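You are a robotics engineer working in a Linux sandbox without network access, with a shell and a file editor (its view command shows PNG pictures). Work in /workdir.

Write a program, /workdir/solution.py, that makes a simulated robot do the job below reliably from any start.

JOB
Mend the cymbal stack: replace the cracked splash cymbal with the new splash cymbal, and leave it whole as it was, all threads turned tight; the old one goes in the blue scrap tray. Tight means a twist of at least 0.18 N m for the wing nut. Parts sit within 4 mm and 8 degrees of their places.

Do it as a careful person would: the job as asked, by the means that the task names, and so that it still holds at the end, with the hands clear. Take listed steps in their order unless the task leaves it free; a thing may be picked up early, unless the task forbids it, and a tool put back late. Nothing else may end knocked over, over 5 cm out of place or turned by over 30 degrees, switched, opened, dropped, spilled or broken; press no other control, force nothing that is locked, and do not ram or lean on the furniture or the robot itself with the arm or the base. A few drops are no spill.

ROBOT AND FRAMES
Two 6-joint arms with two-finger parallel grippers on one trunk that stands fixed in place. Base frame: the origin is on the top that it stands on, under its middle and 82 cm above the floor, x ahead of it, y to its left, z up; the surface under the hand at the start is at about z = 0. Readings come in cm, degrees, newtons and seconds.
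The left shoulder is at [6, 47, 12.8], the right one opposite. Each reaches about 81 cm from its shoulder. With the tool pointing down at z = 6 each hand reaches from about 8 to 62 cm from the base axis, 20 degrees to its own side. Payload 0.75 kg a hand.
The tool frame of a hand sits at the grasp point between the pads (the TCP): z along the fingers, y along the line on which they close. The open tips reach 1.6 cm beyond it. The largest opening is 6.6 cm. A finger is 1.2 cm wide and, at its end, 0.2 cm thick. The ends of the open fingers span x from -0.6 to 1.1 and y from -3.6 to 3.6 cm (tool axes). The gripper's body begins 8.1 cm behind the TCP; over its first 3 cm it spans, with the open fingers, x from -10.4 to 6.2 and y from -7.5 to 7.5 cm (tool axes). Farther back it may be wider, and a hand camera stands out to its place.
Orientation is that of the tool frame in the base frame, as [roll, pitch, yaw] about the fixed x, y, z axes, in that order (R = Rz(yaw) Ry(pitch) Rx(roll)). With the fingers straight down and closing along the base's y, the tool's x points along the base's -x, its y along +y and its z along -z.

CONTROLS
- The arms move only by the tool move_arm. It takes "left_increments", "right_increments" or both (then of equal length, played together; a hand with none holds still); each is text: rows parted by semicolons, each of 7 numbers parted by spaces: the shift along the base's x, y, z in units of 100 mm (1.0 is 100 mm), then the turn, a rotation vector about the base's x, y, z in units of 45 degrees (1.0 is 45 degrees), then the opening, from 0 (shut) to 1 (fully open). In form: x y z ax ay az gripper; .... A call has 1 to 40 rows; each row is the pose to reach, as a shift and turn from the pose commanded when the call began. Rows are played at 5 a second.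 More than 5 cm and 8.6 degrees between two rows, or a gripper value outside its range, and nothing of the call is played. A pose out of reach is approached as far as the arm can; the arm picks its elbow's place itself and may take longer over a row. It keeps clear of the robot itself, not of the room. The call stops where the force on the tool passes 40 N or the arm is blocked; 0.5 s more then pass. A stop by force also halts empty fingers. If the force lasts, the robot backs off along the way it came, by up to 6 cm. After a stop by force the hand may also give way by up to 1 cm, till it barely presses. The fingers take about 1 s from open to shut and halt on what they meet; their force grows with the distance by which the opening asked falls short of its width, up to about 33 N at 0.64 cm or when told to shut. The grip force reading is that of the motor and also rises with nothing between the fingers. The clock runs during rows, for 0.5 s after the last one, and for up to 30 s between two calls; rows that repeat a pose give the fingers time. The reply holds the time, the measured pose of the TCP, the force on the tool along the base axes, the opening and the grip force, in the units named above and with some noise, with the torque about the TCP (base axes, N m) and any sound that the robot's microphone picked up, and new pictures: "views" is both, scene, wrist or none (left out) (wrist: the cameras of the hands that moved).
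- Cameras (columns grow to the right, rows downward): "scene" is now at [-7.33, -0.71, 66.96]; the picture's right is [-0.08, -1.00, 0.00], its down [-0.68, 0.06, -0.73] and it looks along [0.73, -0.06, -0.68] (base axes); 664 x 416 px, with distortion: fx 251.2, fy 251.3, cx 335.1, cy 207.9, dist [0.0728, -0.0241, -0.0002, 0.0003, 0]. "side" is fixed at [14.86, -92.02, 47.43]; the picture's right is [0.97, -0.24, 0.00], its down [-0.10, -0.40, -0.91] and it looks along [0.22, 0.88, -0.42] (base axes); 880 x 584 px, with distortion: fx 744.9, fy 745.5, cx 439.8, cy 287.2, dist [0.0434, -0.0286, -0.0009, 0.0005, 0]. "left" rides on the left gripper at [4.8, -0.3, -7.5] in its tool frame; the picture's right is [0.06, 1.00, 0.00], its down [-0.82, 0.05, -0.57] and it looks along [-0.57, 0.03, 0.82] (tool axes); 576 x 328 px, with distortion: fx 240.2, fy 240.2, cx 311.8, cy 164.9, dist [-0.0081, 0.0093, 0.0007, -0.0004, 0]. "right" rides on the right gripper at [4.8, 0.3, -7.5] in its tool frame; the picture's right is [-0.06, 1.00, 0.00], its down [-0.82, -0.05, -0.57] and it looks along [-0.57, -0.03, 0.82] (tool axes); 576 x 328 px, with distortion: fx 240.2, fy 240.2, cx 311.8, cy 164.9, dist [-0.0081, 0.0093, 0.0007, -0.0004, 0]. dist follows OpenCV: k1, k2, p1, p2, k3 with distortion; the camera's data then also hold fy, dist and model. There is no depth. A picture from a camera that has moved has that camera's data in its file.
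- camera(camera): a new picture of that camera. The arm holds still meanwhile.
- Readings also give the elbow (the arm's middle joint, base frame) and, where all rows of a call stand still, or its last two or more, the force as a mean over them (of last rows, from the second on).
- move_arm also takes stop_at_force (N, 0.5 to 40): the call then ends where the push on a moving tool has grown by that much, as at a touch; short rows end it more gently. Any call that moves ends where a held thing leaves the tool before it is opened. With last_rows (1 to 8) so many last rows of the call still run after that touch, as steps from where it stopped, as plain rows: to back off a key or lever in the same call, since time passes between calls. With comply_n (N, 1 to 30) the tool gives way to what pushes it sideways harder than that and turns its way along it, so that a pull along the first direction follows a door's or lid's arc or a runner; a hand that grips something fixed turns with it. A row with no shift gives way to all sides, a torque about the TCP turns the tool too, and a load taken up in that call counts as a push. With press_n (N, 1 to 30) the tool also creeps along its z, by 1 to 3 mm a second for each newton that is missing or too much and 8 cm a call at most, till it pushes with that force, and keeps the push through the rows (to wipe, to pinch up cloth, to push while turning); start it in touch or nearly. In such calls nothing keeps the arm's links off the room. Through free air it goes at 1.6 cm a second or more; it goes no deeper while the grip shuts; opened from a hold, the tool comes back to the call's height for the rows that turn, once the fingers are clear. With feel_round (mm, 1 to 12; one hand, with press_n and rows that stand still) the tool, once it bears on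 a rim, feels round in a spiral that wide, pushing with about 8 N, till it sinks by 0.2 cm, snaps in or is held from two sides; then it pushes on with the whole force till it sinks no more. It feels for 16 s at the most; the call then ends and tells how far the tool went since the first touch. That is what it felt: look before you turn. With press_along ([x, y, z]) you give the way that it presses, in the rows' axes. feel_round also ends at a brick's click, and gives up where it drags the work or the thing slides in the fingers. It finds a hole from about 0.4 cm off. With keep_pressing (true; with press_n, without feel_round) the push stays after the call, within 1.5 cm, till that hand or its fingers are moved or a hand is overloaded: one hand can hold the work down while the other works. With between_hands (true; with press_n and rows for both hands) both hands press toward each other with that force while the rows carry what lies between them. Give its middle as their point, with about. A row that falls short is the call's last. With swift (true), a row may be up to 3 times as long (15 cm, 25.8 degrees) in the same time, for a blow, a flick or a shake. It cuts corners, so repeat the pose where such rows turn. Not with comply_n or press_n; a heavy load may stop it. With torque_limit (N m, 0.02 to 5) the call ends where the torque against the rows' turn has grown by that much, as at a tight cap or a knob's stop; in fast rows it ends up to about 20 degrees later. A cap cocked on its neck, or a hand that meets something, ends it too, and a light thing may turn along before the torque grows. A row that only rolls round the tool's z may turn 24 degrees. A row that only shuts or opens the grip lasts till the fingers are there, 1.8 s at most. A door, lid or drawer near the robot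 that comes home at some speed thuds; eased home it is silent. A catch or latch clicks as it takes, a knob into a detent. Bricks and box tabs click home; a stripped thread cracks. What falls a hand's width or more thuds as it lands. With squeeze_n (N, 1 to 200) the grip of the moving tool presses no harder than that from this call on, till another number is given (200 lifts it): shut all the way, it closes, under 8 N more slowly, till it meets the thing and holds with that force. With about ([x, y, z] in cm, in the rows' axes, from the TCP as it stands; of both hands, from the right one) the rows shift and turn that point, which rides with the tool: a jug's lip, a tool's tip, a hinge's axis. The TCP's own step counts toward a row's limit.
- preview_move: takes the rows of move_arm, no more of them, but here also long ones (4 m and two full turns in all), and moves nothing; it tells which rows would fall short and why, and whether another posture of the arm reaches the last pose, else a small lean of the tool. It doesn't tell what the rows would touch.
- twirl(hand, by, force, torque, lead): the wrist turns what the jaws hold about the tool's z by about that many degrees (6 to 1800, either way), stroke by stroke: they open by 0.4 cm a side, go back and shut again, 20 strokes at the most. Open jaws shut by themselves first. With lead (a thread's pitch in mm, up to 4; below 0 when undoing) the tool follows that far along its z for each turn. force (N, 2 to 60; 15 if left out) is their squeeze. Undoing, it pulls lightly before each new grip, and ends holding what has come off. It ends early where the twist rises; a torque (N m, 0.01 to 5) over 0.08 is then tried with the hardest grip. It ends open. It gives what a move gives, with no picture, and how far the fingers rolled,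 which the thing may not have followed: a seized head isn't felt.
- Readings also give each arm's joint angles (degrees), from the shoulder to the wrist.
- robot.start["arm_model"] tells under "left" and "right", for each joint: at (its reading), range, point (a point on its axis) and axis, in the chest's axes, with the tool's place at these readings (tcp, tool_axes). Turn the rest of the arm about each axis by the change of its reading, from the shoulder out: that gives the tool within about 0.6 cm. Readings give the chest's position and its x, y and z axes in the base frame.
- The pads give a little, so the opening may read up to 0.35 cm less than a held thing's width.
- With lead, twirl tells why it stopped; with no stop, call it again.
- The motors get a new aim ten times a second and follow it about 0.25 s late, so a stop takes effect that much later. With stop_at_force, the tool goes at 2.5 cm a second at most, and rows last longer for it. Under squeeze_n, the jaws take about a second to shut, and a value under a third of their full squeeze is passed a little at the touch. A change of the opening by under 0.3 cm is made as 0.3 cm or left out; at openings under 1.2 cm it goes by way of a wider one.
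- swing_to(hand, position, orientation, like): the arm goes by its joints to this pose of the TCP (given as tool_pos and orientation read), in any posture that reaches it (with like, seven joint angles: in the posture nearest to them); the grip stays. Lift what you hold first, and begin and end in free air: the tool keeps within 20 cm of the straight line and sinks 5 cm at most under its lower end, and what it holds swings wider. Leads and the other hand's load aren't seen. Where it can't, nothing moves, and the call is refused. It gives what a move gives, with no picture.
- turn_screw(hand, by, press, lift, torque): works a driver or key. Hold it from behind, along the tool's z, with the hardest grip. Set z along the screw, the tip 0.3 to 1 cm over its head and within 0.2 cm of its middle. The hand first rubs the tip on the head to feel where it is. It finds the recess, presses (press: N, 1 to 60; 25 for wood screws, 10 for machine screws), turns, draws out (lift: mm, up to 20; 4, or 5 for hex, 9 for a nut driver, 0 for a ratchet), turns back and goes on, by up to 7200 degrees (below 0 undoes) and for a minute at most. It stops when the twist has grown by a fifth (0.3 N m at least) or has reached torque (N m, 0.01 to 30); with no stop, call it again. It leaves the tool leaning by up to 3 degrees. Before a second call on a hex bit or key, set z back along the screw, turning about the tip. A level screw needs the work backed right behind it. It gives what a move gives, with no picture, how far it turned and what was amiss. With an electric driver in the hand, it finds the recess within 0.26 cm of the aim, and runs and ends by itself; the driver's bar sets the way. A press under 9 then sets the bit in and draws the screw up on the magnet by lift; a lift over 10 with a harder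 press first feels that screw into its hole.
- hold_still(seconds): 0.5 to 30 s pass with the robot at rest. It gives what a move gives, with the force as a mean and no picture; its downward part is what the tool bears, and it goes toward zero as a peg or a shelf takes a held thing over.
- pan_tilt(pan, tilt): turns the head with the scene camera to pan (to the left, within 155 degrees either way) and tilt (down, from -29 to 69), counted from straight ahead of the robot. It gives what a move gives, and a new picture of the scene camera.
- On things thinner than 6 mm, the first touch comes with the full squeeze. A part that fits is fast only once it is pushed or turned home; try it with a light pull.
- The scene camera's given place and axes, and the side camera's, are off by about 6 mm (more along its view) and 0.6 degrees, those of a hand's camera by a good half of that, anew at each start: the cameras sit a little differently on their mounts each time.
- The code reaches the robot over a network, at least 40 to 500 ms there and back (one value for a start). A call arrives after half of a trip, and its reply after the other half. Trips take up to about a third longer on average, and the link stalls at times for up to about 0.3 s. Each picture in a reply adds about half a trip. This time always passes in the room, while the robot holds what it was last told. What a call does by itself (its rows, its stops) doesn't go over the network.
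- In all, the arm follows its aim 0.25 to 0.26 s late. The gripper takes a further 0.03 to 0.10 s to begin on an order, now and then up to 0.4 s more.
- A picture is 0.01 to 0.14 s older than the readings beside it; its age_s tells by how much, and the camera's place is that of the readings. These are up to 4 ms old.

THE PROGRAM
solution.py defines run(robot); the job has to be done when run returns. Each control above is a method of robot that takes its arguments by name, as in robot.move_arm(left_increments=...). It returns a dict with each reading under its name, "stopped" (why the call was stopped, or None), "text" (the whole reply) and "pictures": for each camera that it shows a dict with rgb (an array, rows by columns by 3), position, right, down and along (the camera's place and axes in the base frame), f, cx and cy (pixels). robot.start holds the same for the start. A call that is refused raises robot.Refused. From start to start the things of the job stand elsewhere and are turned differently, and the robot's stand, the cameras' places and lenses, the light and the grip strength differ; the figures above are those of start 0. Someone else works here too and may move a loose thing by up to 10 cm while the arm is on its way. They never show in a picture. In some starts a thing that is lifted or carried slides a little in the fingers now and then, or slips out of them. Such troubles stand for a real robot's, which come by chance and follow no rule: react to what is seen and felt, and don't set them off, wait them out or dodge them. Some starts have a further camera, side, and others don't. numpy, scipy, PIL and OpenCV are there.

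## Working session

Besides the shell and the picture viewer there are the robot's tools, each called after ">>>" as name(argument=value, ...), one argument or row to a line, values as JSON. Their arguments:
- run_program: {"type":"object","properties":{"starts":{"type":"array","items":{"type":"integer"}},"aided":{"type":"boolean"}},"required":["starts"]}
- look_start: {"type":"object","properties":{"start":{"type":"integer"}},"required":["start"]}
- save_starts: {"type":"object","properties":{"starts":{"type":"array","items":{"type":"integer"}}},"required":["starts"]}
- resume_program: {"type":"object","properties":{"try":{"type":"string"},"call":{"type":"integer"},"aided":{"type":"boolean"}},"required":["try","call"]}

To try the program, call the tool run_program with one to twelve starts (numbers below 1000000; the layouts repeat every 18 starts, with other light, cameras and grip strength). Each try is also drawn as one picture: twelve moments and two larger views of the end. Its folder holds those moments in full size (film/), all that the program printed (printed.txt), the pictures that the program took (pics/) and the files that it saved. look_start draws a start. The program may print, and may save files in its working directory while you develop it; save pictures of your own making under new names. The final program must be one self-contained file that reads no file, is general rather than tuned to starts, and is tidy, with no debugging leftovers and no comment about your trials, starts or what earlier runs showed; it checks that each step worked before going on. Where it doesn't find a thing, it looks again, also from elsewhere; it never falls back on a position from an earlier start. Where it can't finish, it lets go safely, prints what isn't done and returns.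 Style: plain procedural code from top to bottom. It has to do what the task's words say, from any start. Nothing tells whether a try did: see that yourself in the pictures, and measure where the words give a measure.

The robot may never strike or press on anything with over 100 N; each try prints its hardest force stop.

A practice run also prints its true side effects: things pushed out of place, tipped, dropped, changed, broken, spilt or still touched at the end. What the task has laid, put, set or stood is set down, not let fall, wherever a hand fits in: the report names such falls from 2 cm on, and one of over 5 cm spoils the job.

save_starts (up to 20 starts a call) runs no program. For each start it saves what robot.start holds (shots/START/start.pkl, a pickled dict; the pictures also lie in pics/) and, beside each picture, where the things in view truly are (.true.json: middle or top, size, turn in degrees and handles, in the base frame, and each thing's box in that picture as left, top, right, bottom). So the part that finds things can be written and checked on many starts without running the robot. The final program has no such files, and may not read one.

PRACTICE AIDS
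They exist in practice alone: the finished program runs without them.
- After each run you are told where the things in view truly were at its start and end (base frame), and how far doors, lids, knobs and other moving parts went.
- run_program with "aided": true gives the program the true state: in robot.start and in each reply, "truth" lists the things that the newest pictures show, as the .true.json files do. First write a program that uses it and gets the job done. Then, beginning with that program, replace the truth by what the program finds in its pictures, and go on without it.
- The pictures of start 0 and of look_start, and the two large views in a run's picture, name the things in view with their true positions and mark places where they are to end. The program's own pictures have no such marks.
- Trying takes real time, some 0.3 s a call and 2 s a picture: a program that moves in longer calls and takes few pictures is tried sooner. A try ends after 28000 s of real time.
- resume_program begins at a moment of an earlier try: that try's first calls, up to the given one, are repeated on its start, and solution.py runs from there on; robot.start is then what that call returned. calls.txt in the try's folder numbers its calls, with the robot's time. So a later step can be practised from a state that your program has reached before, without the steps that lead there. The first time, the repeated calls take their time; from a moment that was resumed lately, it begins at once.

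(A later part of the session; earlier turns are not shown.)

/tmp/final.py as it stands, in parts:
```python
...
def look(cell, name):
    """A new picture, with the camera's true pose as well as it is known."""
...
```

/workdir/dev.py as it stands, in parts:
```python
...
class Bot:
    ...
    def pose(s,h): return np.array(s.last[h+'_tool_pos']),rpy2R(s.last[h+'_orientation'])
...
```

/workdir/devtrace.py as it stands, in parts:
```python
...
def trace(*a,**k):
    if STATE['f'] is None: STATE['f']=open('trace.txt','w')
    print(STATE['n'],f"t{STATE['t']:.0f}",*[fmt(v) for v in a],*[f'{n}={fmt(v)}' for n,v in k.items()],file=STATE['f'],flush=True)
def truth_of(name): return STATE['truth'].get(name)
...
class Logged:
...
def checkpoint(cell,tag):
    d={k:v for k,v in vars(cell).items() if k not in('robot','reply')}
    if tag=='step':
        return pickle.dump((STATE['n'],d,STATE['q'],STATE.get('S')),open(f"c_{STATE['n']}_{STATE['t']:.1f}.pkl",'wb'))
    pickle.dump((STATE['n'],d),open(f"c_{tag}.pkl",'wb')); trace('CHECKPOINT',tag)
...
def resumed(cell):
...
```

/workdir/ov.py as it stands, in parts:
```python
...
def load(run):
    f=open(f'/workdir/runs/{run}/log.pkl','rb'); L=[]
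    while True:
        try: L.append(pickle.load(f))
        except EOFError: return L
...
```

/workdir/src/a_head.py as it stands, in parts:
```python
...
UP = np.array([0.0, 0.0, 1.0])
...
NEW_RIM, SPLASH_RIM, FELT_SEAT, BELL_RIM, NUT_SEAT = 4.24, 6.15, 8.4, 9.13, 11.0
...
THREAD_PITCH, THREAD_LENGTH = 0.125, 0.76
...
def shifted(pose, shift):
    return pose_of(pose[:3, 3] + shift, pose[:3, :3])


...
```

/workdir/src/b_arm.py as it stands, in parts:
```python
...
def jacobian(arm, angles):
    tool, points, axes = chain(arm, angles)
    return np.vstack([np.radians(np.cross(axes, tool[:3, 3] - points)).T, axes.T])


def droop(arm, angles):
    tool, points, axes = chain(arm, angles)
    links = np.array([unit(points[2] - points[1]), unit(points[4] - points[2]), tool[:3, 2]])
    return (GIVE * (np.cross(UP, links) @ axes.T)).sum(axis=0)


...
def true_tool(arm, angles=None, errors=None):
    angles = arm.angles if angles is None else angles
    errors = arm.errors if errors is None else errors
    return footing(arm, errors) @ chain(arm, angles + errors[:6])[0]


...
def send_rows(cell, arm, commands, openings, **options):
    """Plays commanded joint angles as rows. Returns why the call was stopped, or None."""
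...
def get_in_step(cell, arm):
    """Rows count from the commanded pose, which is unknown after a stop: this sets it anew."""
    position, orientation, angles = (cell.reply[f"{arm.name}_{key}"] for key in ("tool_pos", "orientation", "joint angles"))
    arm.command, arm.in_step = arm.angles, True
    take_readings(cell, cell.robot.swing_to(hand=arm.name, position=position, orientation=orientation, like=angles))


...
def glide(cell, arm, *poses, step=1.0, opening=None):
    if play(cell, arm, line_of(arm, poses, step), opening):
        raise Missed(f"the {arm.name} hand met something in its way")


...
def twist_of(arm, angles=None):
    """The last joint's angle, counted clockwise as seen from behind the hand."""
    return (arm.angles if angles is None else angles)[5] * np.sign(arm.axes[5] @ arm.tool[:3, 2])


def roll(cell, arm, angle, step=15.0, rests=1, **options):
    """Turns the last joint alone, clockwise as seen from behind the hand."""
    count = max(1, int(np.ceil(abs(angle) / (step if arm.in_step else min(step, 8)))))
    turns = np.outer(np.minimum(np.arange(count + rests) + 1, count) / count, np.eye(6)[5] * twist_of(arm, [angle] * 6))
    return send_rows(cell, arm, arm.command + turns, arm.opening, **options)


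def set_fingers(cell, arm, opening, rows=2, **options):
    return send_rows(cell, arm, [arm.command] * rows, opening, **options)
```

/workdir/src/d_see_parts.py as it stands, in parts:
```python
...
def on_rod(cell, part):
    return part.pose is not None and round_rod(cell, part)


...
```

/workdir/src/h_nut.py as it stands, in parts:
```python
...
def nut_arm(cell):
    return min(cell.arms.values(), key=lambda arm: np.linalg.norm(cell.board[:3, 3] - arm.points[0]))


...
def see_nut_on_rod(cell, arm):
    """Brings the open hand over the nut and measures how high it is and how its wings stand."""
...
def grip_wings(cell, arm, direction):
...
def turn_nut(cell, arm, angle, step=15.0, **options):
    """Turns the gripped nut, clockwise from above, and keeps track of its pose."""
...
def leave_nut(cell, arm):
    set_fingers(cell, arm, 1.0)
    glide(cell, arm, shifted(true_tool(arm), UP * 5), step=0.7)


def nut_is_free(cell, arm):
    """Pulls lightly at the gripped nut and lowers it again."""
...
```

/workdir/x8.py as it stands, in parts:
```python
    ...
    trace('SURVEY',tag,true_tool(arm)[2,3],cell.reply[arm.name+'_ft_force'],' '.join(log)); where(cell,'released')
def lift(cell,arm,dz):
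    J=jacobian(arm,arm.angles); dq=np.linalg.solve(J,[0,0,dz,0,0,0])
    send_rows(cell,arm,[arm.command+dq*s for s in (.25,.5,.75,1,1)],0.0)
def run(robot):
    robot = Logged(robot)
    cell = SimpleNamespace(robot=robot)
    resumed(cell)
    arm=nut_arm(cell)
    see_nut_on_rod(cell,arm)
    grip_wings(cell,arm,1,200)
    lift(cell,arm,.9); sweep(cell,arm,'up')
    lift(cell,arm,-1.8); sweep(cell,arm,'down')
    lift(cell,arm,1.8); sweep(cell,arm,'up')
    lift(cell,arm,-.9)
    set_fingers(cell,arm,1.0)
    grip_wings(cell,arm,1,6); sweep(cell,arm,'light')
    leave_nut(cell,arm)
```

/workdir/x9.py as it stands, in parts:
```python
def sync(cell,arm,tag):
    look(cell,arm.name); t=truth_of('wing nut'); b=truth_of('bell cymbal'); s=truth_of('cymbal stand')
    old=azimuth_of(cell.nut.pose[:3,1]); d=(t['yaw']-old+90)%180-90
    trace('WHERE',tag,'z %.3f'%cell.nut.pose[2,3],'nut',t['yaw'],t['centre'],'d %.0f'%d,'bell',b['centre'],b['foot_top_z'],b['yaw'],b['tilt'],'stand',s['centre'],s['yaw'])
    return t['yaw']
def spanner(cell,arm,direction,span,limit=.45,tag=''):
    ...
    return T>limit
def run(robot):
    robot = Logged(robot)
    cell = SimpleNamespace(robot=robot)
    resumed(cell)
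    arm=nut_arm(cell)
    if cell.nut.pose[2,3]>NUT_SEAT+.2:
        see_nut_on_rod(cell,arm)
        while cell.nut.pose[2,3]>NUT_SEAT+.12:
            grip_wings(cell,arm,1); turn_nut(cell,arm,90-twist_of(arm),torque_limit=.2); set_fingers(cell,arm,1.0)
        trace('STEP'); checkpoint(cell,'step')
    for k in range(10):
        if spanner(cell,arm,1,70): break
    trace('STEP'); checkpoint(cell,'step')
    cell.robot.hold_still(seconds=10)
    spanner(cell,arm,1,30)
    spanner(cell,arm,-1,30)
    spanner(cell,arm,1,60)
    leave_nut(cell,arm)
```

```bash
cd /workdir
python - <<'E'
s=open('/workdir/x9.py').read().split('def run(')[0]
s+='''
def lift(cell,arm,dz):
    J=jacobian(arm,arm.angles); dq=np.linalg.solve(J,[0,0,dz,0,0,0])
    send_rows(cell,arm,[arm.command+dq*s for s in (.5,1,1)],0.0)
def wiggle(cell,arm,tag,n=4):
    log=[]; t0=twist_of(arm); F=[]
    for d in [2]*n+[-2]*(2*n)+[2]*n:
        if log and abs(T)>.45 and T*d>0: continue
        roll(cell,arm,d,5,2); T=cell.reply[arm.name+'_ft_torque'][2]; log.append(f'{twist_of(arm)-t0:.0f}:{T*100:.0f}'); F.append(arm.force[2])
    trace('SURVEY',tag,'z',true_tool(arm)[2,3],'F %.1f'%np.mean(F),' '.join(log))
def pulls(cell,arm):
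    grip_wings(cell,arm,1); up=0
    for dz in (0,-.3,-.3,-.3,.9,.3,.3,.3,.3,.3):
        lift(cell,arm,dz); up+=dz; wiggle(cell,arm,'up %.1f'%up)
    lift(cell,arm,-up); set_fingers(cell,arm,1.0); sync(cell,arm,'after')
def run(robot):
    robot = Logged(robot)
    cell = SimpleNamespace(robot=robot)
    resumed(cell)
    arm=nut_arm(cell)
    if on_rod(cell,cell.cracked):
        see_nut_on_rod(cell,arm)
        spanner(cell,arm,1,24)
        spanner(cell,arm,-1,20)
    else:
        grip_wings(cell,arm,1); turn_nut(cell,arm,90-twist_of(arm)); set_fingers(cell,arm,1.0)
        grip_wings(cell,arm,1); turn_nut(cell,arm,(cell.nut.pose[2,3]-10.985)/THREAD_PITCH*360); set_fingers(cell,arm,1.0)
        sync(cell,arm,'after')
    trace('STEP'); checkpoint(cell,'step')
    pulls(cell,arm)
    leave_nut(cell,arm)
'''
open('/workdir/x10.py','w').write(s)
E
./mx x10.py
```

```text
(no output)
```

>>> resume_program(
  try="037_start0",
  call=61,
  aided=true,
)

```text
start 0: the program ran to its end; ended at 428 s after 218 calls; force stops 0; side effects: none; picture: runs/048_start0/film.png
truly, at the start (base frame, cm): new splash cymbal middle [39.3, 16.0, 5.4], turned -90.0 degrees; bell cymbal middle [38.3, -10.0, 10.0], turned -90.0 degrees; wing nut middle [38.3, -10.0, 12.4], turned -90.0 degrees; cracked splash cymbal middle [38.3, -10.0, 7.2], turned -90.0 degrees; scrap top [35.8, -35.0, 1.2], turned -90.0 degrees; blue scrap tray middle [35.8, -35.0, 2.2], turned -90.0 degrees; cymbal stand middle [38.3, -10.0, 6.9], turned -90.0 degrees; cymbal board middle [35.8, -10.5, 3.8], turned -90.0 degrees; cymbal leaflet middle [61.7, -15.8, 13.3], turned -88.0 degrees
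truly, at the end (base frame, cm): new splash cymbal middle [39.3, 16.0, 5.4], turned -90.0 degrees; bell cymbal middle [38.2, -10.2, 10.0], turned -91.0 degrees; wing nut middle [38.2, -10.2, 12.4], turned -96.0 degrees; cracked splash cymbal middle [38.2, -10.2, 7.2], turned -91.0 degrees; scrap top [35.8, -35.0, 1.2], turned -90.0 degrees; cymbal stand middle [38.2, -10.2, 6.9], turned -91.0 degrees; cymbal board middle [35.8, -10.5, 3.8], turned -90.0 degrees; cymbal leaflet middle [61.7, -15.8, 13.3], turned -88.0 degrees; blue scrap tray middle [35.8, -35.0, 2.2], turned -90.0 degrees
```

```bash
cd /workdir && ./tr 048 "SURVEY|WHERE after|STEP|STOP" 330; tail -3 runs/047_start0/calls.txt | cut -c1-200; grep -n "t901\| 901" runs/047_start0/calls.txt | cut -c1-100 | head -3
```

```text
77 t176 SURVEY  1 2.81 [2.5, 2.4, 3.6] 3:2 7:1 11:0 15:3 19:-1 22:6 27:9 30:7 35:7 38:8
80 t179 WHERE after z 11.000 nut -109.00 [38.3, -10.0, 12.4] d -19 bell [38.3, -10.0, 10.0] [9.1, 11.0] -90.00 0 stand [38.3, -10.0, 6.9] -90.00
98 t201 SURVEY  -1 2.89 [-2.8, -1.7, 0.1] 3:-0 7:-2 11:-0 15:2 19:5 21:26 24:6 25:26 27:32 28:35 30:26 31:27 33:22
99 t202 STOPPED move_arm stopped in row 4 (right hand): the held thing left the tool; the commanded pose is now the measuone
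101 t204 WHERE after z 10.993 nut -97.00 [38.3, -10.0, 12.4] d 12 bell [38.3, -10.0, 10.0] [9.1, 11.0] -90.00 0 stand [38.3, -10.0, 6.9] -90.00
101 t204 STEP
121 t233 SURVEY up 0.0 z 12.95 F 3.4 2:5 4:5 6:8 7:6 7:-4 5:-7 3:-9 0:-7 -2:-7 -4:-7 -5:-8 -7:-6 -7:5 -5:3 -3:9 -1:8
138 t254 SURVEY up -0.3 z 12.95 F 8.1 2:4 4:3 6:6 8:4 7:-5 5:-2 3:-6 1:-4 -1:-8 -3:-4 -5:-7 -7:-8 -6:6 -4:3 -2:3 -0:7
155 t275 SURVEY up -0.6 z 12.94 F 10.1 2:5 4:2 6:6 8:8 7:-8 5:-2 3:-4 1:-5 -1:-7 -3:-6 -5:-7 -7:-5 -6:4 -4:6 -2:11 -0:4
172 t296 SURVEY up -0.9 z 12.91 F 12.6 2:5 4:6 6:4 8:6 7:-3 5:-7 3:-7 1:-5 -1:-2 -3:-6 -5:-3 -7:-3 -6:4 -4:4 -2:5 0:2
189 t317 SURVEY up 0.0 z 12.90 F 2.5 2:6 4:5 6:6 8:3 6:-1 5:-7 3:-4 1:-10 -1:-8 -3:-4 -5:-6 -7:-7 -6:4 -4:3 -2:3 -0:1
206 t338 SURVEY up 0.3 z 12.91 F -0.9 1:20 3:25 4:34 6:34 6:3 6:-24 4:-31 2:-22 -0:-19 -3:-15 -5:-9 -7:-8 -6:10 -5:16 -3:21 -1:28
223 t359 SURVEY up 0.6 z 12.92 F -4.5 2:25 4:27 5:32 7:36 7:6 7:-18 5:-24 3:-26 1:-18 -2:-19 -4:-7 -6:-9 -6:13 -4:18 -2:21 -0:19
240 t380 SURVEY up 0.9 z 12.94 F -7.3 2:23 4:26 5:30 7:35 7:5 7:-20 5:-27 3:-22 1:-22 -1:-21 -3:-20 -6:-17 -6:11 -4:18 -2:16 0:21
257 t401 SURVEY up 1.2 z 12.95 F -9.3 1:22 3:28 5:29 7:33 7:9 7:-24 5:-27 2:-26 0:-19 -2:-17 -4:-13 -6:-15 -6:15 -4:18 -2:17 -0:19
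274 t422 SURVEY up 1.5 z 12.97 F -9.4 2:22 3:27 5:36 7:35 7:5 7:-22 5:-26 3:-25 0:-21 -2:-17 -4:-19 -6:-13 -6:13 -4:18 -2:22 -0:20
277 t424 WHERE after z 10.998 nut -96.00 [38.2, -10.2, 12.4] d 1 bell [38.2, -10.2, 10.0] [9.1, 11.0] -91.00 0 stand [38.2, -10.2, 6.9] -91.00
689 1277.1 s camera
690 1278.2 s move_arm
691 1280.7 s move_arm
```

```bash
cd /workdir
python - <<'E'
s=open('/workdir/x10.py').read().split('def run(')[0]
s+='''
def run(robot):
    robot = Logged(robot)
    cell = SimpleNamespace(robot=robot)
    resumed(cell)
    arm=nut_arm(cell)
    grip_wings(cell,arm,1); turn_nut(cell,arm,90-twist_of(arm)); set_fingers(cell,arm,1.0)
    for g in range(3):
        grip_wings(cell,arm,1)
        while twist_of(arm)<70:
            for dz in (.6,.5):
                lift(cell,arm,dz); wiggle(cell,arm,'%.3f'%cell.nut.pose[2,3],2)
            lift(cell,arm,-2.0); wiggle(cell,arm,'%.3f down'%cell.nut.pose[2,3],2)
            st=turn_nut(cell,arm,min(45,92-twist_of(arm)),5,torque_limit=.3)
            lift(cell,arm,.9)
            if st: break
        set_fingers(cell,arm,1.0); sync(cell,arm,'after')
        trace('STEP'); checkpoint(cell,'step')
        if st: break
    leave_nut(cell,arm)
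'''
open('/workdir/x11.py','w').write(s)
E
./mx x11.py; sed -n 385,389p runs/047_start0/calls.txt
```

```text
385 895.9 s move_arm
386 899.4 s move_arm
387 900.6 s move_arm
388 900.7 s camera
389 902.4 s move_arm
```

>>> resume_program(
  try="047_start0",
  call=387,
  aided=true,
)

```text
start 0: the program ran to its end; ended at 1153 s after 190 calls; force stops 0; side effects: none; picture: runs/049_start0/film.png
truly, at the start (base frame, cm): new splash cymbal middle [39.3, 16.0, 5.4], turned -90.0 degrees; bell cymbal middle [38.3, -10.0, 10.0], turned -90.0 degrees; wing nut middle [38.3, -10.0, 12.4], turned -90.0 degrees; cracked splash cymbal middle [38.3, -10.0, 7.2], turned -90.0 degrees; scrap top [35.8, -35.0, 1.2], turned -90.0 degrees; blue scrap tray middle [35.8, -35.0, 2.2], turned -90.0 degrees; cymbal stand middle [38.3, -10.0, 6.9], turned -90.0 degrees; cymbal board middle [35.8, -10.5, 3.8], turned -90.0 degrees; cymbal leaflet middle [61.7, -15.8, 13.3], turned -88.0 degrees
truly, at the end (base frame, cm): new splash cymbal middle [38.2, -10.2, 7.2], turned -63.0 degrees; bell cymbal middle [38.3, -10.4, 10.0], turned -156.0 degrees; wing nut middle [38.3, -10.3, 12.3], turned 147.0 degrees; cracked splash cymbal middle [34.1, -35.6, 2.4], turned -126.0 degrees; scrap top [35.6, -35.0, 1.2], turned -90.0 degrees; cymbal stand middle [38.3, -10.3, 6.9], turned -93.0 degrees; cymbal board middle [35.8, -10.5, 3.8], turned -90.0 degrees; cymbal leaflet middle [61.7, -15.8, 13.3], turned -88.0 degrees; blue scrap tray middle [35.6, -35.0, 2.2], turned -90.0 degrees
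```

```bash
cd /workdir && ./tr 049 "SURVEY|WHERE after|STEP|STOP" 200
```

```text
403 t927 SURVEY 11.039 z 13.20 F -11.8 2:6 3:0 3:-3 1:2 -1:-7 -4:-5 -2:3 -0:3
412 t938 SURVEY 11.039 z 13.24 F -12.2 2:0 4:-3 3:-4 1:-6 -1:-2 -3:-4 -2:7 -0:3
421 t949 SURVEY 11.039 down z 13.17 F 7.3 2:3 4:4 3:-8 1:-3 -1:-4 -3:-9 -2:3 0:5
432 t964 SURVEY 11.023 z 13.18 F -4.8 2:6 4:8 3:-2 1:-1 -1:-7 -3:-5 -2:4 0:6
441 t975 SURVEY 11.023 z 13.20 F -7.3 1:8 4:7 2:-3 1:-3 -1:-8 -3:-5 -2:6 -0:8
450 t986 SURVEY 11.023 down z 13.16 F 7.2 2:2 4:7 3:-5 1:-5 -1:-10 -3:-8 -2:7 -0:8
461 t1001 SURVEY 11.008 z 13.15 F -5.0 2:4 4:5 3:-5 1:-3 -1:-1 -3:-4 -2:6 0:7
470 t1012 SURVEY 11.008 z 13.16 F -8.1 2:8 4:4 3:-5 1:-2 -1:-6 -3:-6 -2:3 -0:5
479 t1024 SURVEY 11.008 down z 13.15 F 8.5 2:4 4:8 3:-2 1:-3 -1:-5 -3:-4 -2:3 -0:4
490 t1039 SURVEY 10.992 z 13.14 F -5.0 2:5 4:8 3:-1 1:-3 -1:-2 -3:-7 -2:5 -0:7
499 t1050 SURVEY 10.992 z 13.17 F -7.1 2:6 3:4 2:-6 0:-3 -1:-6 -4:-9 -3:4 -0:6
508 t1061 SURVEY 10.992 down z 13.14 F 9.7 2:8 4:5 3:-4 1:-3 -1:-5 -3:-9 -2:7 -0:6
512 t1066 WHERE after z 10.976 nut -130.00 [38.4, -10.3, 12.4] d 0 bell [38.3, -10.4, 10.0] [9.1, 11.0] -156.00 0 stand [38.4, -10.3, 6.9] -94.00
512 t1066 STEP
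524 t1083 SURVEY 10.976 z 13.25 F -7.8 2:3 4:7 2:-3 0:-5 -2:-5 -4:-6 -3:7 -1:7
533 t1094 SURVEY 10.976 z 13.26 F -10.3 2:6 4:5 3:-3 1:-3 -1:-3 -3:-1 -2:2 0:2
542 t1106 SURVEY 10.976 down z 13.20 F 14.0 2:3 4:5 3:-4 1:-9 -2:-6 -3:-11 -2:5 -0:4
553 t1121 SURVEY 10.961 z 13.19 F -2.1 2:9 4:7 3:-5 1:0 -1:-3 -3:0 -2:7 0:6
562 t1132 SURVEY 10.961 z 13.21 F -5.5 2:8 3:9 3:-4 1:-4 -1:-4 -3:-6 -2:7 -1:8
571 t1143 SURVEY 10.961 down z 13.21 F 11.1 2:7 4:2 3:-7 0:-5 -1:-6 -4:-9 -2:3 -0:7
572 t1146 STOPPED move_arm stopped in row 10 (right hand): the torque grew by the amount asked; the commanded pose is now the measuone
575 t1149 WHERE after z 10.947 nut 147.00 [38.3, -10.3, 12.3] d 2 bell [38.3, -10.4, 10.0] [9.0, 10.9] -156.00 0 stand [38.3, -10.3, 6.9] -93.00
575 t1149 STEP
```

```bash
cd /workdir
python - <<'E'
s=open('/workdir/x10.py').read().split('def run(')[0]
s+='''
def drive(cell,arm,dz,most,tries=4):
    grip_wings(cell,arm,1); lift(cell,arm,dz); t0=twist_of(arm); log=[]; F=[]; z0=cell.nut.pose[2,3]; step=2
    while twist_of(arm)<min(t0+most,100) and tries:
        roll(cell,arm,step,5,2); T=cell.reply[arm.name+'_ft_torque'][2]; log.append(f'{twist_of(arm)-t0:.0f}:{T*100:.0f}'); F.append(arm.force[2])
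        step=2 if T<.15 else 1
        if T>.4:
            tries-=1; roll(cell,arm,-2,5,2); log.append('<')
    cell.nut.pose[2,3]=z0-THREAD_PITCH*(twist_of(arm)-t0)/360; turn_nut(cell,arm,.01)
    trace('SURVEY drive %.3f'%z0,'F %.1f'%np.mean(F),' '.join(log))
    lift(cell,arm,-dz); set_fingers(cell,arm,1.0)
def run(robot):
    robot = Logged(robot)
    cell = SimpleNamespace(robot=robot)
    resumed(cell)
    arm=nut_arm(cell)
    for g in range(7):
        drive(cell,arm,-1.0,60)
        spanner(cell,arm,1,14,.35)
        trace('STEP'); checkpoint(cell,'step')
    leave_nut(cell,arm)
'''
open('/workdir/x12.py','w').write(s)
E
./mx x12.py
```

```text
(no output)
```

>>> resume_program(
  try="049_start0",
  call=575,
  aided=true,
)

```text
start 0: the program ran to its end; ended at 1463 s after 246 calls; force stops 0; side effects: none; picture: runs/050_start0/film.png
truly, at the start (base frame, cm): new splash cymbal middle [39.3, 16.0, 5.4], turned -90.0 degrees; bell cymbal middle [38.3, -10.0, 10.0], turned -90.0 degrees; wing nut middle [38.3, -10.0, 12.4], turned -90.0 degrees; cracked splash cymbal middle [38.3, -10.0, 7.2], turned -90.0 degrees; scrap top [35.8, -35.0, 1.2], turned -90.0 degrees; blue scrap tray middle [35.8, -35.0, 2.2], turned -90.0 degrees; cymbal stand middle [38.3, -10.0, 6.9], turned -90.0 degrees; cymbal board middle [35.8, -10.5, 3.8], turned -90.0 degrees; cymbal leaflet middle [61.7, -15.8, 13.3], turned -88.0 degrees
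truly, at the end (base frame, cm): new splash cymbal middle [38.4, -10.0, 7.2], turned -67.0 degrees; bell cymbal middle [38.5, -10.2, 10.0], turned -160.0 degrees; wing nut middle [38.5, -10.1, 12.3], turned 143.0 degrees; cracked splash cymbal middle [34.2, -35.4, 2.4], turned -126.0 degrees; scrap top [35.7, -34.9, 1.2], turned -90.0 degrees; cymbal stand middle [38.5, -10.1, 6.9], turned -97.0 degrees; cymbal board middle [35.8, -10.4, 3.8], turned -90.0 degrees; cymbal leaflet middle [61.7, -15.8, 13.3], turned -88.0 degrees; blue scrap tray middle [35.7, -34.9, 2.2], turned -90.0 degrees
```

```bash
cd /workdir && ./tr 050 "SURVEY|WHERE after|STEP|TEXT" 300
```

```text
594 t1173 SURVEY drive 10.947 F 10.8 0:25 0:43 < 0:26 0:39 0:54 < 0:42 < 0:26 0:40 0:50 <
609 t1192 SURVEY  1 2.89 [-7.8, -10.3, 0.3] 3:3 7:1 11:4 14:6 18:14 20:14 21:19 22:28 22:46
612 t1196 WHERE after z 10.947 nut 146.00 [38.4, -10.2, 12.3] d 2 bell [38.3, -10.3, 10.0] [9.0, 10.9] -157.00 0 stand [38.4, -10.2, 6.9] -94.00
612 t1196 STEP
631 t1221 SURVEY drive 10.947 F 11.7 0:28 1:46 < 1:23 1:37 1:50 < 1:40 1:48 < 1:33 1:41 <
645 t1238 SURVEY  1 2.89 [-1.9, -3.1, 3.5] 3:1 7:1 11:4 15:4 18:14 19:19 20:27 21:44
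648 t1242 WHERE after z 10.946 nut 145.00 [38.5, -10.1, 12.3] d 1 bell [38.4, -10.2, 10.0] [9.0, 10.9] -157.00 0 stand [38.5, -10.1, 6.9] -94.00
648 t1242 STEP
665 t1264 SURVEY drive 10.946 F 9.1 0:31 0:46 < 0:32 0:48 < 0:31 0:35 0:53 < 0:43 <
679 t1282 SURVEY  1 2.85 [2.6, 0.9, 0.4] 3:0 7:3 11:-1 14:3 18:9 21:32 21:50
682 t1286 WHERE after z 10.946 nut 145.00 [38.5, -10.1, 12.3] d 1 bell [38.4, -10.2, 10.0] [9.0, 10.9] -157.00 0 stand [38.5, -10.1, 6.9] -95.00
682 t1286 STEP
700 t1309 SURVEY drive 10.946 F 4.3 0:30 0:46 < 0:31 0:45 < 0:31 0:47 < 0:21 0:37 1:54 <
713 t1325 SURVEY  1 2.89 [0.4, -1.4, 4.2] 3:-2 7:1 11:3 14:2 18:7 21:35 21:50
716 t1328 WHERE after z 10.946 nut 144.00 [38.5, -10.1, 12.3] d -0 bell [38.4, -10.2, 10.0] [9.0, 10.9] -158.00 0 stand [38.5, -10.1, 6.9] -95.00
716 t1328 STEP
735 t1354 SURVEY drive 10.946 F 1.2 -0:30 0:47 < 0:31 0:47 < 0:31 0:46 < 0:18 0:39 1:52 <
748 t1370 SURVEY  1 2.85 [-1.0, -3.4, 1.0] 3:4 7:6 11:1 15:2 19:9 21:31 22:45
751 t1373 WHERE after z 10.946 nut 144.00 [38.5, -10.1, 12.3] d 1 bell [38.5, -10.2, 10.0] [9.0, 10.9] -159.00 0 stand [38.5, -10.1, 6.9] -96.00
751 t1373 STEP
769 t1397 SURVEY drive 10.946 F 7.4 0:24 0:40 1:52 < 1:33 1:53 < 1:31 1:49 < 1:34 1:47 <
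782 t1413 SURVEY  1 2.85 [1.0, -1.2, 1.1] 3:2 7:2 11:-1 15:1 18:7 21:32 21:51
785 t1416 WHERE after z 10.945 nut 143.00 [38.5, -10.1, 12.3] d 0 bell [38.5, -10.2, 10.0] [9.0, 10.9] -159.00 0 stand [38.5, -10.1, 6.9] -96.00
785 t1416 STEP
803 t1440 SURVEY drive 10.945 F 4.9 0:32 0:44 < 0:34 0:49 < 0:32 0:41 < 0:24 0:40 0:54 <
816 t1456 SURVEY  1 2.89 [0.0, -1.3, 5.1] 3:-1 7:4 11:2 14:4 19:2 21:23 21:44
819 t1460 WHERE after z 10.945 nut 143.00 [38.5, -10.1, 12.3] d 1 bell [38.5, -10.2, 10.0] [9.0, 10.9] -160.00 0 stand [38.5, -10.1, 6.9] -97.00
819 t1460 STEP
```

```bash
cd /workdir
python - <<'E'
s=open('/workdir/x12.py').read().split('def run(')[0]
s=s.replace("tries-=1; roll(cell,arm,-2,5,2); log.append('<')","""tries-=1; log.append('<')
            for k in range(5):
                roll(cell,arm,-2,5,2); T=cell.reply[arm.name+'_ft_torque'][2]; log.append(f'{twist_of(arm)-t0:.0f}:{T*100:.0f}')
                if T<-.4: break
            log.append('>')""")
s+='''
def run(robot):
    robot = Logged(robot)
    cell = SimpleNamespace(robot=robot)
    resumed(cell)
    arm=nut_arm(cell)
    for g in range(3):
        drive(cell,arm,.55,150,2)
        spanner(cell,arm,1,14,.35)
        trace('STEP'); checkpoint(cell,'step')
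    leave_nut(cell,arm)
'''
open('/workdir/x13.py','w').write(s)
E
./mx x13.py
```

```text
(no output)
```

>>> resume_program(
  try="049_start0",
  call=512,
  aided=true,
)

```text
start 0: the program ran to its end; ended at 1282 s after 171 calls; force stops 0; side effects: none; picture: runs/051_start0/film.png
truly, at the start (base frame, cm): new splash cymbal middle [39.3, 16.0, 5.4], turned -90.0 degrees; bell cymbal middle [38.3, -10.0, 10.0], turned -90.0 degrees; wing nut middle [38.3, -10.0, 12.4], turned -90.0 degrees; cracked splash cymbal middle [38.3, -10.0, 7.2], turned -90.0 degrees; scrap top [35.8, -35.0, 1.2], turned -90.0 degrees; blue scrap tray middle [35.8, -35.0, 2.2], turned -90.0 degrees; cymbal stand middle [38.3, -10.0, 6.9], turned -90.0 degrees; cymbal board middle [35.8, -10.5, 3.8], turned -90.0 degrees; cymbal leaflet middle [61.7, -15.8, 13.3], turned -88.0 degrees
truly, at the end (base frame, cm): new splash cymbal middle [38.3, -10.3, 7.2], turned -66.0 degrees; bell cymbal middle [38.3, -10.5, 10.0], turned -159.0 degrees; wing nut middle [38.4, -10.4, 12.3], turned 144.0 degrees; cracked splash cymbal middle [34.1, -35.5, 2.4], turned -126.0 degrees; scrap top [35.6, -35.0, 1.2], turned -90.0 degrees; cymbal stand middle [38.4, -10.4, 6.9], turned -96.0 degrees; cymbal board middle [35.8, -10.4, 3.8], turned -90.0 degrees; cymbal leaflet middle [61.7, -15.8, 13.3], turned -88.0 degrees; blue scrap tray middle [35.6, -35.0, 2.2], turned -90.0 degrees
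```

```bash
cd /workdir && ./tr 051 "SURVEY|WHERE after|STEP|TEXT" 900
```

```text
579 t1151 SURVEY drive 10.976 F -3.3 2:8 4:7 6:6 8:5 9:3 12:3 14:5 16:5 18:4 20:1 21:5 24:7 25:3 28:7 30:5 31:7 34:7 36:1 37:1 40:6 42:7 43:9 45:9 48:5 50:8 52:3 53:7 56:6 58:5 59:5 61:8 64:4 66:4 67:10 70:4 72:4 74:5 76:4 78:8 80:3 82:8 83:5 84:30 84:43 < 84:22 84:-3 82:-2 79:-5 77:-4 > 78:4 80:5 82:6 84:6 84:24 84:40 84:59 < 84:32 84:-5 83:-5 80:-6 78:-3 >
594 t1169 SURVEY  1 2.85 [1.5, -0.1, 7.2] 3:0 7:1 10:6 14:4 18:7 22:16 24:13 25:14 26:14
597 t1173 WHERE after z 10.949 nut 146.00 [38.4, -10.3, 12.3] d -5 bell [38.3, -10.4, 10.0] [9.0, 10.9] -157.00 0 stand [38.4, -10.3, 6.9] -94.00
597 t1173 STEP
621 t1203 SURVEY drive 10.947 F -10.2 1:12 1:40 2:60 < 2:24 1:0 -0:-4 -3:-1 -4:-2 > -4:5 -2:4 -0:2 2:13 2:42 < 2:12 1:-7 -1:0 -3:-8 -5:-3 >
635 t1220 SURVEY  1 2.89 [-1.9, -2.8, 0.2] 3:0 7:0 11:3 15:11 19:8 22:11 26:16 27:19
638 t1223 WHERE after z 10.949 nut 144.00 [38.4, -10.4, 12.3] d -7 bell [38.3, -10.5, 10.0] [9.0, 10.9] -158.00 0 stand [38.4, -10.4, 6.9] -95.00
638 t1223 STEP
661 t1253 SURVEY drive 10.947 F -5.3 0:29 0:46 < 0:15 -0:-2 -2:-8 -4:-7 -6:-3 > -6:5 -4:7 -2:9 -0:4 0:25 0:44 < 0:17 -1:-9 -2:-5 -5:-5 -7:-5 >
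678 t1275 SURVEY  1 2.89 [-5.7, -8.0, -1.5] 2:6 7:3 10:3 14:4 18:9 22:15 23:21 25:17 26:22 28:20
681 t1278 WHERE after z 10.949 nut 144.00 [38.4, -10.4, 12.3] d -6 bell [38.3, -10.5, 10.0] [9.0, 10.9] -159.00 0 stand [38.4, -10.4, 6.9] -96.00
681 t1278 STEP
```

```bash
cd /workdir
python - <<'E'
s=open('/workdir/x13.py').read().split('def run(')[0]
s+='''
def run(robot):
    robot = Logged(robot)
    cell = SimpleNamespace(robot=robot)
    resumed(cell)
    arm=nut_arm(cell)
    grip_wings(cell,arm,-1); t0=twist_of(arm)
    for d in (0,15,15,15,-15,-15,-15,-15,-15,-15,-15):
        lift(cell,arm,-.8)
        if d: turn_nut(cell,arm,d,3,torque_limit=.4)
        wiggle(cell,arm,'%.3f %.0f down'%(cell.nut.pose[2,3],twist_of(arm)-t0),2)
        if not arm.in_step: get_in_step(cell,arm); lift(cell,arm,-.8)
        lift(cell,arm,1.6); wiggle(cell,arm,'%.3f %.0f up'%(cell.nut.pose[2,3],twist_of(arm)-t0),2); lift(cell,arm,-.8)
    set_fingers(cell,arm,1.0); sync(cell,arm,'after')
    leave_nut(cell,arm)
'''
open('/workdir/x14.py','w').write(s)
E
./mx x14.py
```

```text
(no output)
```

>>> resume_program(
  try="047_start0",
  call=638,
  aided=true,
)

```text
start 0: the program ran to its end; ended at 1493 s after 228 calls; force stops 0; side effects: none; picture: runs/052_start0/film.png
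truly, at the start (base frame, cm): new splash cymbal middle [39.3, 16.0, 5.4], turned -90.0 degrees; bell cymbal middle [38.3, -10.0, 10.0], turned -90.0 degrees; wing nut middle [38.3, -10.0, 12.4], turned -90.0 degrees; cracked splash cymbal middle [38.3, -10.0, 7.2], turned -90.0 degrees; scrap top [35.8, -35.0, 1.2], turned -90.0 degrees; blue scrap tray middle [35.8, -35.0, 2.2], turned -90.0 degrees; cymbal stand middle [38.3, -10.0, 6.9], turned -90.0 degrees; cymbal board middle [35.8, -10.5, 3.8], turned -90.0 degrees; cymbal leaflet middle [61.7, -15.8, 13.3], turned -88.0 degrees
truly, at the end (base frame, cm): new splash cymbal middle [38.2, -9.9, 7.2], turned -62.0 degrees; bell cymbal middle [38.2, -10.1, 10.0], turned -156.0 degrees; wing nut middle [38.3, -10.0, 12.3], turned 150.0 degrees; cracked splash cymbal middle [34.2, -35.6, 2.4], turned -126.0 degrees; scrap top [35.6, -35.0, 1.2], turned -90.0 degrees; cymbal stand middle [38.3, -10.0, 6.9], turned -91.0 degrees; cymbal board middle [35.8, -10.5, 3.8], turned -90.0 degrees; cymbal leaflet middle [61.7, -15.8, 13.3], turned -88.0 degrees; blue scrap tray middle [35.6, -35.0, 2.2], turned -90.0 degrees
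```

```bash
cd /workdir && ./tr 052 "SURVEY|WHERE after|STEP|TEXT|STOP" 150
```

```text
650 t1220 SURVEY 10.927 -0 down z 12.82 F 4.7 1:3 3:7 2:-4 0:-1 -2:-4 -4:-1 -2:7 -1:6
661 t1234 SURVEY 10.927 -1 up z 12.83 F 0.3 0:32 1:57 1:26 1:-5 1:-36 -2:-35 -2:-1 -2:27
672 t1248 SURVEY 10.922 14 down z 12.79 F 14.8 2:3 4:3 3:-3 1:-4 -1:-5 -3:-4 -2:7 0:7
681 t1259 SURVEY 10.922 14 up z 12.80 F 0.1 0:40 1:62 1:29 1:2 1:-33 0:-60 0:-34 0:2
692 t1273 SURVEY 10.917 29 down z 12.73 F 14.6 2:2 4:4 3:-7 1:-4 -1:-4 -3:-3 -2:8 0:4
701 t1284 SURVEY 10.917 29 up z 12.77 F 0.1 0:30 0:62 0:29 0:3 0:-28 0:-60 -0:-26 -0:0
712 t1299 SURVEY 10.911 44 down z 12.69 F 15.5 2:0 4:7 3:-7 1:-9 -1:-7 -3:-6 -2:7 0:4
721 t1310 SURVEY 10.911 44 up z 12.71 F 0.0 0:31 0:61 0:31 0:1 0:-29 -0:-52 -0:-25 -0:2
732 t1324 SURVEY 10.916 30 down z 12.70 F 13.7 1:1 3:6 2:-6 -0:-7 -2:-5 -4:-6 -3:6 -1:5
741 t1335 SURVEY 10.916 29 up z 12.72 F 0.3 0:30 0:64 0:29 0:-3 0:-29 0:-62 0:-27 0:-1
752 t1349 SURVEY 10.921 15 down z 12.64 F 15.2 1:3 3:4 2:-4 -0:-4 -2:-7 -4:-4 -3:5 -1:5
761 t1360 SURVEY 10.921 14 up z 12.67 F 0.2 0:38 1:65 1:27 1:-2 1:-27 0:-61 0:-30 0:-2
772 t1374 SURVEY 10.926 0 down z 12.64 F 14.8 1:6 3:2 2:-10 -1:-2 -2:-8 -5:-7 -3:2 -1:2
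781 t1385 SURVEY 10.926 -1 up z 12.64 F 0.3 0:40 1:62 2:3 2:-21 2:-44 -3:-7 -3:21 -1:20
792 t1400 SURVEY 10.931 -15 down z 12.62 F 14.1 1:6 3:2 2:-3 -0:-3 -2:-11 -4:-7 -3:8 -1:5
801 t1411 SURVEY 10.931 -16 up z 12.61 F 0.0 0:27 2:29 2:0 2:-23 -0:-19 -2:-22 -2:5 -1:21
812 t1425 SURVEY 10.936 -30 down z 12.61 F 14.2 1:3 3:3 1:-4 -0:-5 -2:-4 -4:-5 -3:2 -1:2
821 t1436 SURVEY 10.936 -31 up z 12.61 F -0.2 1:12 3:11 3:-11 1:-11 -1:-12 -3:-8 -3:11 -1:14
832 t1450 SURVEY 10.941 -45 down z 12.62 F 13.3 1:-4 3:2 2:-7 0:-7 -2:-8 -4:-3 -3:6 -1:-1
841 t1461 SURVEY 10.941 -46 up z 12.62 F -0.1 1:9 3:7 3:-9 1:-6 -1:-9 -3:-7 -2:7 -0:8
852 t1476 SURVEY 10.946 -60 down z 12.61 F 13.4 1:3 3:4 2:-6 -0:-7 -2:-5 -4:-4 -3:2 -1:6
861 t1487 SURVEY 10.946 -61 up z 12.59 F -0.3 2:7 4:6 3:-6 1:-8 -1:-6 -3:-6 -2:7 -1:3
864 t1489 WHERE after z 10.946 nut 150.00 [38.3, -10.0, 12.3] d 2 bell [38.2, -10.1, 10.0] [9.0, 10.9] -156.00 0 stand [38.3, -10.0, 6.9] -91.00
```

```bash
cd /workdir
python - <<'E'
s=open('/workdir/x13.py').read().split('def run(')[0]
s+='''
def brace(cell,arm,rise):
    if not arm.in_step: get_in_step(cell,arm)
    c=arm.angles-droop(arm,arm.angles)+np.linalg.solve(jacobian(arm,arm.angles),[0,0,rise,0,0,0])
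    send_rows(cell,arm,[(arm.command+c)/2,c,c],0.0)
def run(robot):
    robot = Logged(robot)
    cell = SimpleNamespace(robot=robot)
    resumed(cell)
    arm=nut_arm(cell)
    grip_wings(cell,arm,1); t0=twist_of(arm)
    for step in (5,10,15,23,23):
        brace(cell,arm,-.6); F=arm.force[2]
        roll(cell,arm,t0-36-twist_of(arm),15)
        st=roll(cell,arm,46,step,2)
        trace('SURVEY',step,twist_of(arm)-t0,cell.reply[arm.name+'_ft_torque'][2],arm.width,F,st)
        roll(cell,arm,twist_of(arm)-twist_of(arm,arm.command),8)
        brace(cell,arm,.4); wiggle(cell,arm,'up',2)
        sync(cell,arm,'after')
    set_fingers(cell,arm,1.0)
    leave_nut(cell,arm)
'''
open('/workdir/x15.py','w').write(s)
E
./mx x15.py
```

```text
(no output)
```

>>> resume_program(
  try="049_start0",
  call=575,
  aided=true,
)

```text
start 0: the program ran to its end; ended at 1246 s after 78 calls; force stops 0; side effects: none; picture: runs/053_start0/film.png
truly, at the start (base frame, cm): new splash cymbal middle [39.3, 16.0, 5.4], turned -90.0 degrees; bell cymbal middle [38.3, -10.0, 10.0], turned -90.0 degrees; wing nut middle [38.3, -10.0, 12.4], turned -90.0 degrees; cracked splash cymbal middle [38.3, -10.0, 7.2], turned -90.0 degrees; scrap top [35.8, -35.0, 1.2], turned -90.0 degrees; blue scrap tray middle [35.8, -35.0, 2.2], turned -90.0 degrees; cymbal stand middle [38.3, -10.0, 6.9], turned -90.0 degrees; cymbal board middle [35.8, -10.5, 3.8], turned -90.0 degrees; cymbal leaflet middle [61.7, -15.8, 13.3], turned -88.0 degrees
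truly, at the end (base frame, cm): new splash cymbal middle [38.2, -10.4, 7.2], turned -65.0 degrees; bell cymbal middle [38.3, -10.6, 10.0], turned -158.0 degrees; wing nut middle [38.3, -10.5, 12.3], turned 147.0 degrees; cracked splash cymbal middle [34.1, -35.6, 2.4], turned -126.0 degrees; scrap top [35.6, -35.0, 1.2], turned -90.0 degrees; cymbal stand middle [38.3, -10.5, 6.9], turned -95.0 degrees; cymbal board middle [35.8, -10.5, 3.8], turned -90.0 degrees; cymbal leaflet middle [61.7, -15.8, 13.3], turned -88.0 degrees; blue scrap tray middle [35.6, -35.0, 2.2], turned -90.0 degrees
```

```bash
cd /workdir && ./tr 053 "SURVEY|WHERE after|STEP|TEXT|STOP" 180
```

```text
583 t1162 SURVEY 5 5.80 0.63 5.07 7.10 None
593 t1174 SURVEY up z 13.04 F -5.6 1:22 1:43 1:12 1:-6 -2:-6 -3:-6 -2:5 -0:3
594 t1174 WHERE after z 10.947 nut 147.00 [38.4, -10.4, 12.3] d 2 bell [38.3, -10.5, 10.0] [9.0, 10.9] -157.00 0 stand [38.4, -10.4, 6.9] -94.00
597 t1179 SURVEY 10 7.20 0.35 5.07 9.40 None
607 t1191 SURVEY up z 13.02 F -7.0 0:24 1:51 1:16 0:-2 -2:0 -3:-3 -2:4 -1:8
608 t1191 WHERE after z 10.947 nut 146.00 [38.4, -10.5, 12.3] d 1 bell [38.3, -10.6, 10.0] [9.0, 10.9] -158.00 0 stand [38.4, -10.5, 6.9] -95.00
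611 t1196 SURVEY 15 8.50 0.21 5.07 8.40 None
621 t1208 SURVEY up z 13.02 F -7.8 0:30 2:41 2:8 0:-5 -1:-3 -4:-4 -3:5 -1:6
622 t1208 WHERE after z 10.947 nut 147.00 [38.4, -10.5, 12.3] d 2 bell [38.3, -10.6, 10.0] [9.0, 10.9] -158.00 0 stand [38.4, -10.5, 6.9] -95.00
625 t1212 SURVEY 23 9.30 0.06 5.07 10.60 None
635 t1224 SURVEY up z 12.99 F -7.4 1:11 1:33 2:9 0:-6 -2:-3 -3:-4 -2:4 -1:6
636 t1224 WHERE after z 10.947 nut 147.00 [38.3, -10.5, 12.3] d 2 bell [38.3, -10.6, 10.0] [9.0, 10.9] -158.00 0 stand [38.3, -10.5, 6.9] -95.00
639 t1229 SURVEY 23 9.50 0.10 5.07 10.40 None
649 t1241 SURVEY up z 12.97 F -8.0 2:7 2:34 2:-4 0:-5 -2:-4 -4:-9 -2:1 -0:3
650 t1241 WHERE after z 10.947 nut 147.00 [38.3, -10.5, 12.3] d 2 bell [38.3, -10.6, 10.0] [9.0, 10.9] -158.00 0 stand [38.3, -10.5, 6.9] -95.00
```

```bash
cd /workdir
python - <<'E'
s=open('/workdir/x15.py').read().split('def run(')[0]
s+='''
def cycle(cell,arm,tag):
    z0=cell.nut.pose[2,3]
    while cell.nut.pose[2,3]>NUT_SEAT+.17:
        grip_wings(cell,arm,1); turn_nut(cell,arm,90-twist_of(arm),torque_limit=.2); set_fingers(cell,arm,1.0)
    crossed=False; log=[]; T=0
    while T<.35 and cell.nut.pose[2,3]>10.8:
        grip_wings(cell,arm,1); brace(cell,arm,.4)
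        while twist_of(arm)<88 and T<.35:
            turn_nut(cell,arm,15 if not crossed else 8 if T<.12 else 3,5); T=cell.reply[arm.name+'_ft_torque'][2]
            if not crossed:
                look(cell,arm.name)
                if truth_of('wing nut')['centre'][2]<12.45: crossed=True; trace('SURVEY crossed 11.05 at %.3f'%cell.nut.pose[2,3])
            else: log.append('%.0f:%.0f'%((cell.nut.pose[2,3]-10)*1000,T*100))
        if T>=.35:
            trace('SURVEY',tag,'F',arm.force[2],' '.join(log[-14:])); wiggle(cell,arm,'up',3)
        set_fingers(cell,arm,1.0)
    sync(cell,arm,'after')
    trace('STEP'); checkpoint(cell,'step')
def off_and_on(cell,arm,spin,push):
    for stroke in range(40):
        grip_wings(cell, arm, -1)
        if stroke==0: brace(cell,arm,-.8); turn_nut(cell,arm,-30,5); brace(cell,arm,0)
        turn_nut(cell, arm, -90 - twist_of(arm))
        if cell.nut.pose[2, 3] > NUT_SEAT + THREAD_LENGTH - 0.1 and nut_is_free(cell, arm): break
        set_fingers(cell, arm, 1.0)
    look(cell,arm.name); z=truth_of('wing nut')['centre'][2]
    tool=true_tool(arm); glide(cell,arm,shifted(tool,UP*.6),step=.2); turn_nut(cell,arm,spin)
    look(cell,arm.name); z1=truth_of('wing nut')['centre'][2]
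    glide(cell,arm,shifted(true_tool(arm),-UP*(z1-13.16+push)),step=.1)
    look(cell,arm.name); z2=truth_of('wing nut')['centre'][2]; F=arm.force[2]
    set_fingers(cell,arm,1.0); look(cell,arm.name)
    trace('SURVEY off at %.3f'%cell.nut.pose[2,3],z,z1,z2,'F',F,truth_of('wing nut')['centre'][2])
    cell.nut.pose[2,3]=11.76; sync(cell,arm,'after')
def run(robot):
    robot = Logged(robot)
    cell = SimpleNamespace(robot=robot)
    resumed(cell)
    arm=nut_arm(cell)
    for spin,push in ((40,-.2),(100,.6),(160,0)):
        off_and_on(cell,arm,spin,push)
        cycle(cell,arm,f'{spin} {push}')
    leave_nut(cell,arm)
'''
open('/workdir/x16.py','w').write(s)
E
./mx x16.py
```

```text
(no output)
```

>>> resume_program(
  try="049_start0",
  call=575,
  aided=true,
)

```text
start 0: the program crashed; ended at 1502 s after 207 calls; force stops 0; side effects: none; picture: runs/054_start0/film.png
truly, at the start (base frame, cm): new splash cymbal middle [39.3, 16.0, 5.4], turned -90.0 degrees; bell cymbal middle [38.3, -10.0, 10.0], turned -90.0 degrees; wing nut middle [38.3, -10.0, 12.4], turned -90.0 degrees; cracked splash cymbal middle [38.3, -10.0, 7.2], turned -90.0 degrees; scrap top [35.8, -35.0, 1.2], turned -90.0 degrees; blue scrap tray middle [35.8, -35.0, 2.2], turned -90.0 degrees; cymbal stand middle [38.3, -10.0, 6.9], turned -90.0 degrees; cymbal board middle [35.8, -10.5, 3.8], turned -90.0 degrees; cymbal leaflet middle [61.7, -15.8, 13.3], turned -88.0 degrees
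truly, at the end (base frame, cm): new splash cymbal middle [38.6, -11.3, 7.2], turned -80.0 degrees; bell cymbal middle [38.5, -11.5, 10.0], turned -173.0 degrees; wing nut middle [38.6, -11.4, 12.4], turned 15.0 degrees; cracked splash cymbal middle [34.2, -35.5, 2.4], turned -126.0 degrees; scrap top [35.6, -34.9, 1.2], turned -90.0 degrees; cymbal stand middle [38.6, -11.4, 6.9], turned -110.0 degrees; cymbal board middle [35.8, -10.4, 3.8], turned -90.0 degrees; cymbal leaflet middle [61.7, -15.8, 13.3], turned -88.0 degrees; blue scrap tray middle [35.6, -34.9, 2.2], turned -90.0 degrees
Traceback (most recent call last):
  File "solution.py", line 1890, in run
    cycle(cell,arm,f'{spin} {push}')
    ~~~~~^^^^^^^^^^^^^^^^^^^^^^^^^^^
  File "solution.py", line 1856, in cycle
    grip_wings(cell,arm,1); brace(cell,arm,.4)
    ~~~~~~~~~~^^^^^^^^^^^^
  File "solution.py", line 1572, in grip_wings
    raise Missed("the fingers missed the nut's wings")
<run_path>.Missed: the fingers missed the nut's wings
```

```bash
cd /workdir && ./tr 054 "SURVEY|WHERE after|STEP|TEXT|STOP" 220
```

```text
663 t1321 SURVEY off at 11.776 13.80 14.40 13.50 F 3.00 13.10
664 t1321 WHERE after z 11.760 nut 6.00 [38.5, -10.1, 13.1] d -2 bell [38.4, -10.2, 10.0] [9.1, 11.0] -156.00 0 stand [38.5, -10.1, 6.9] -93.00
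763 t1473 SURVEY crossed 11.05 at 11.052
```

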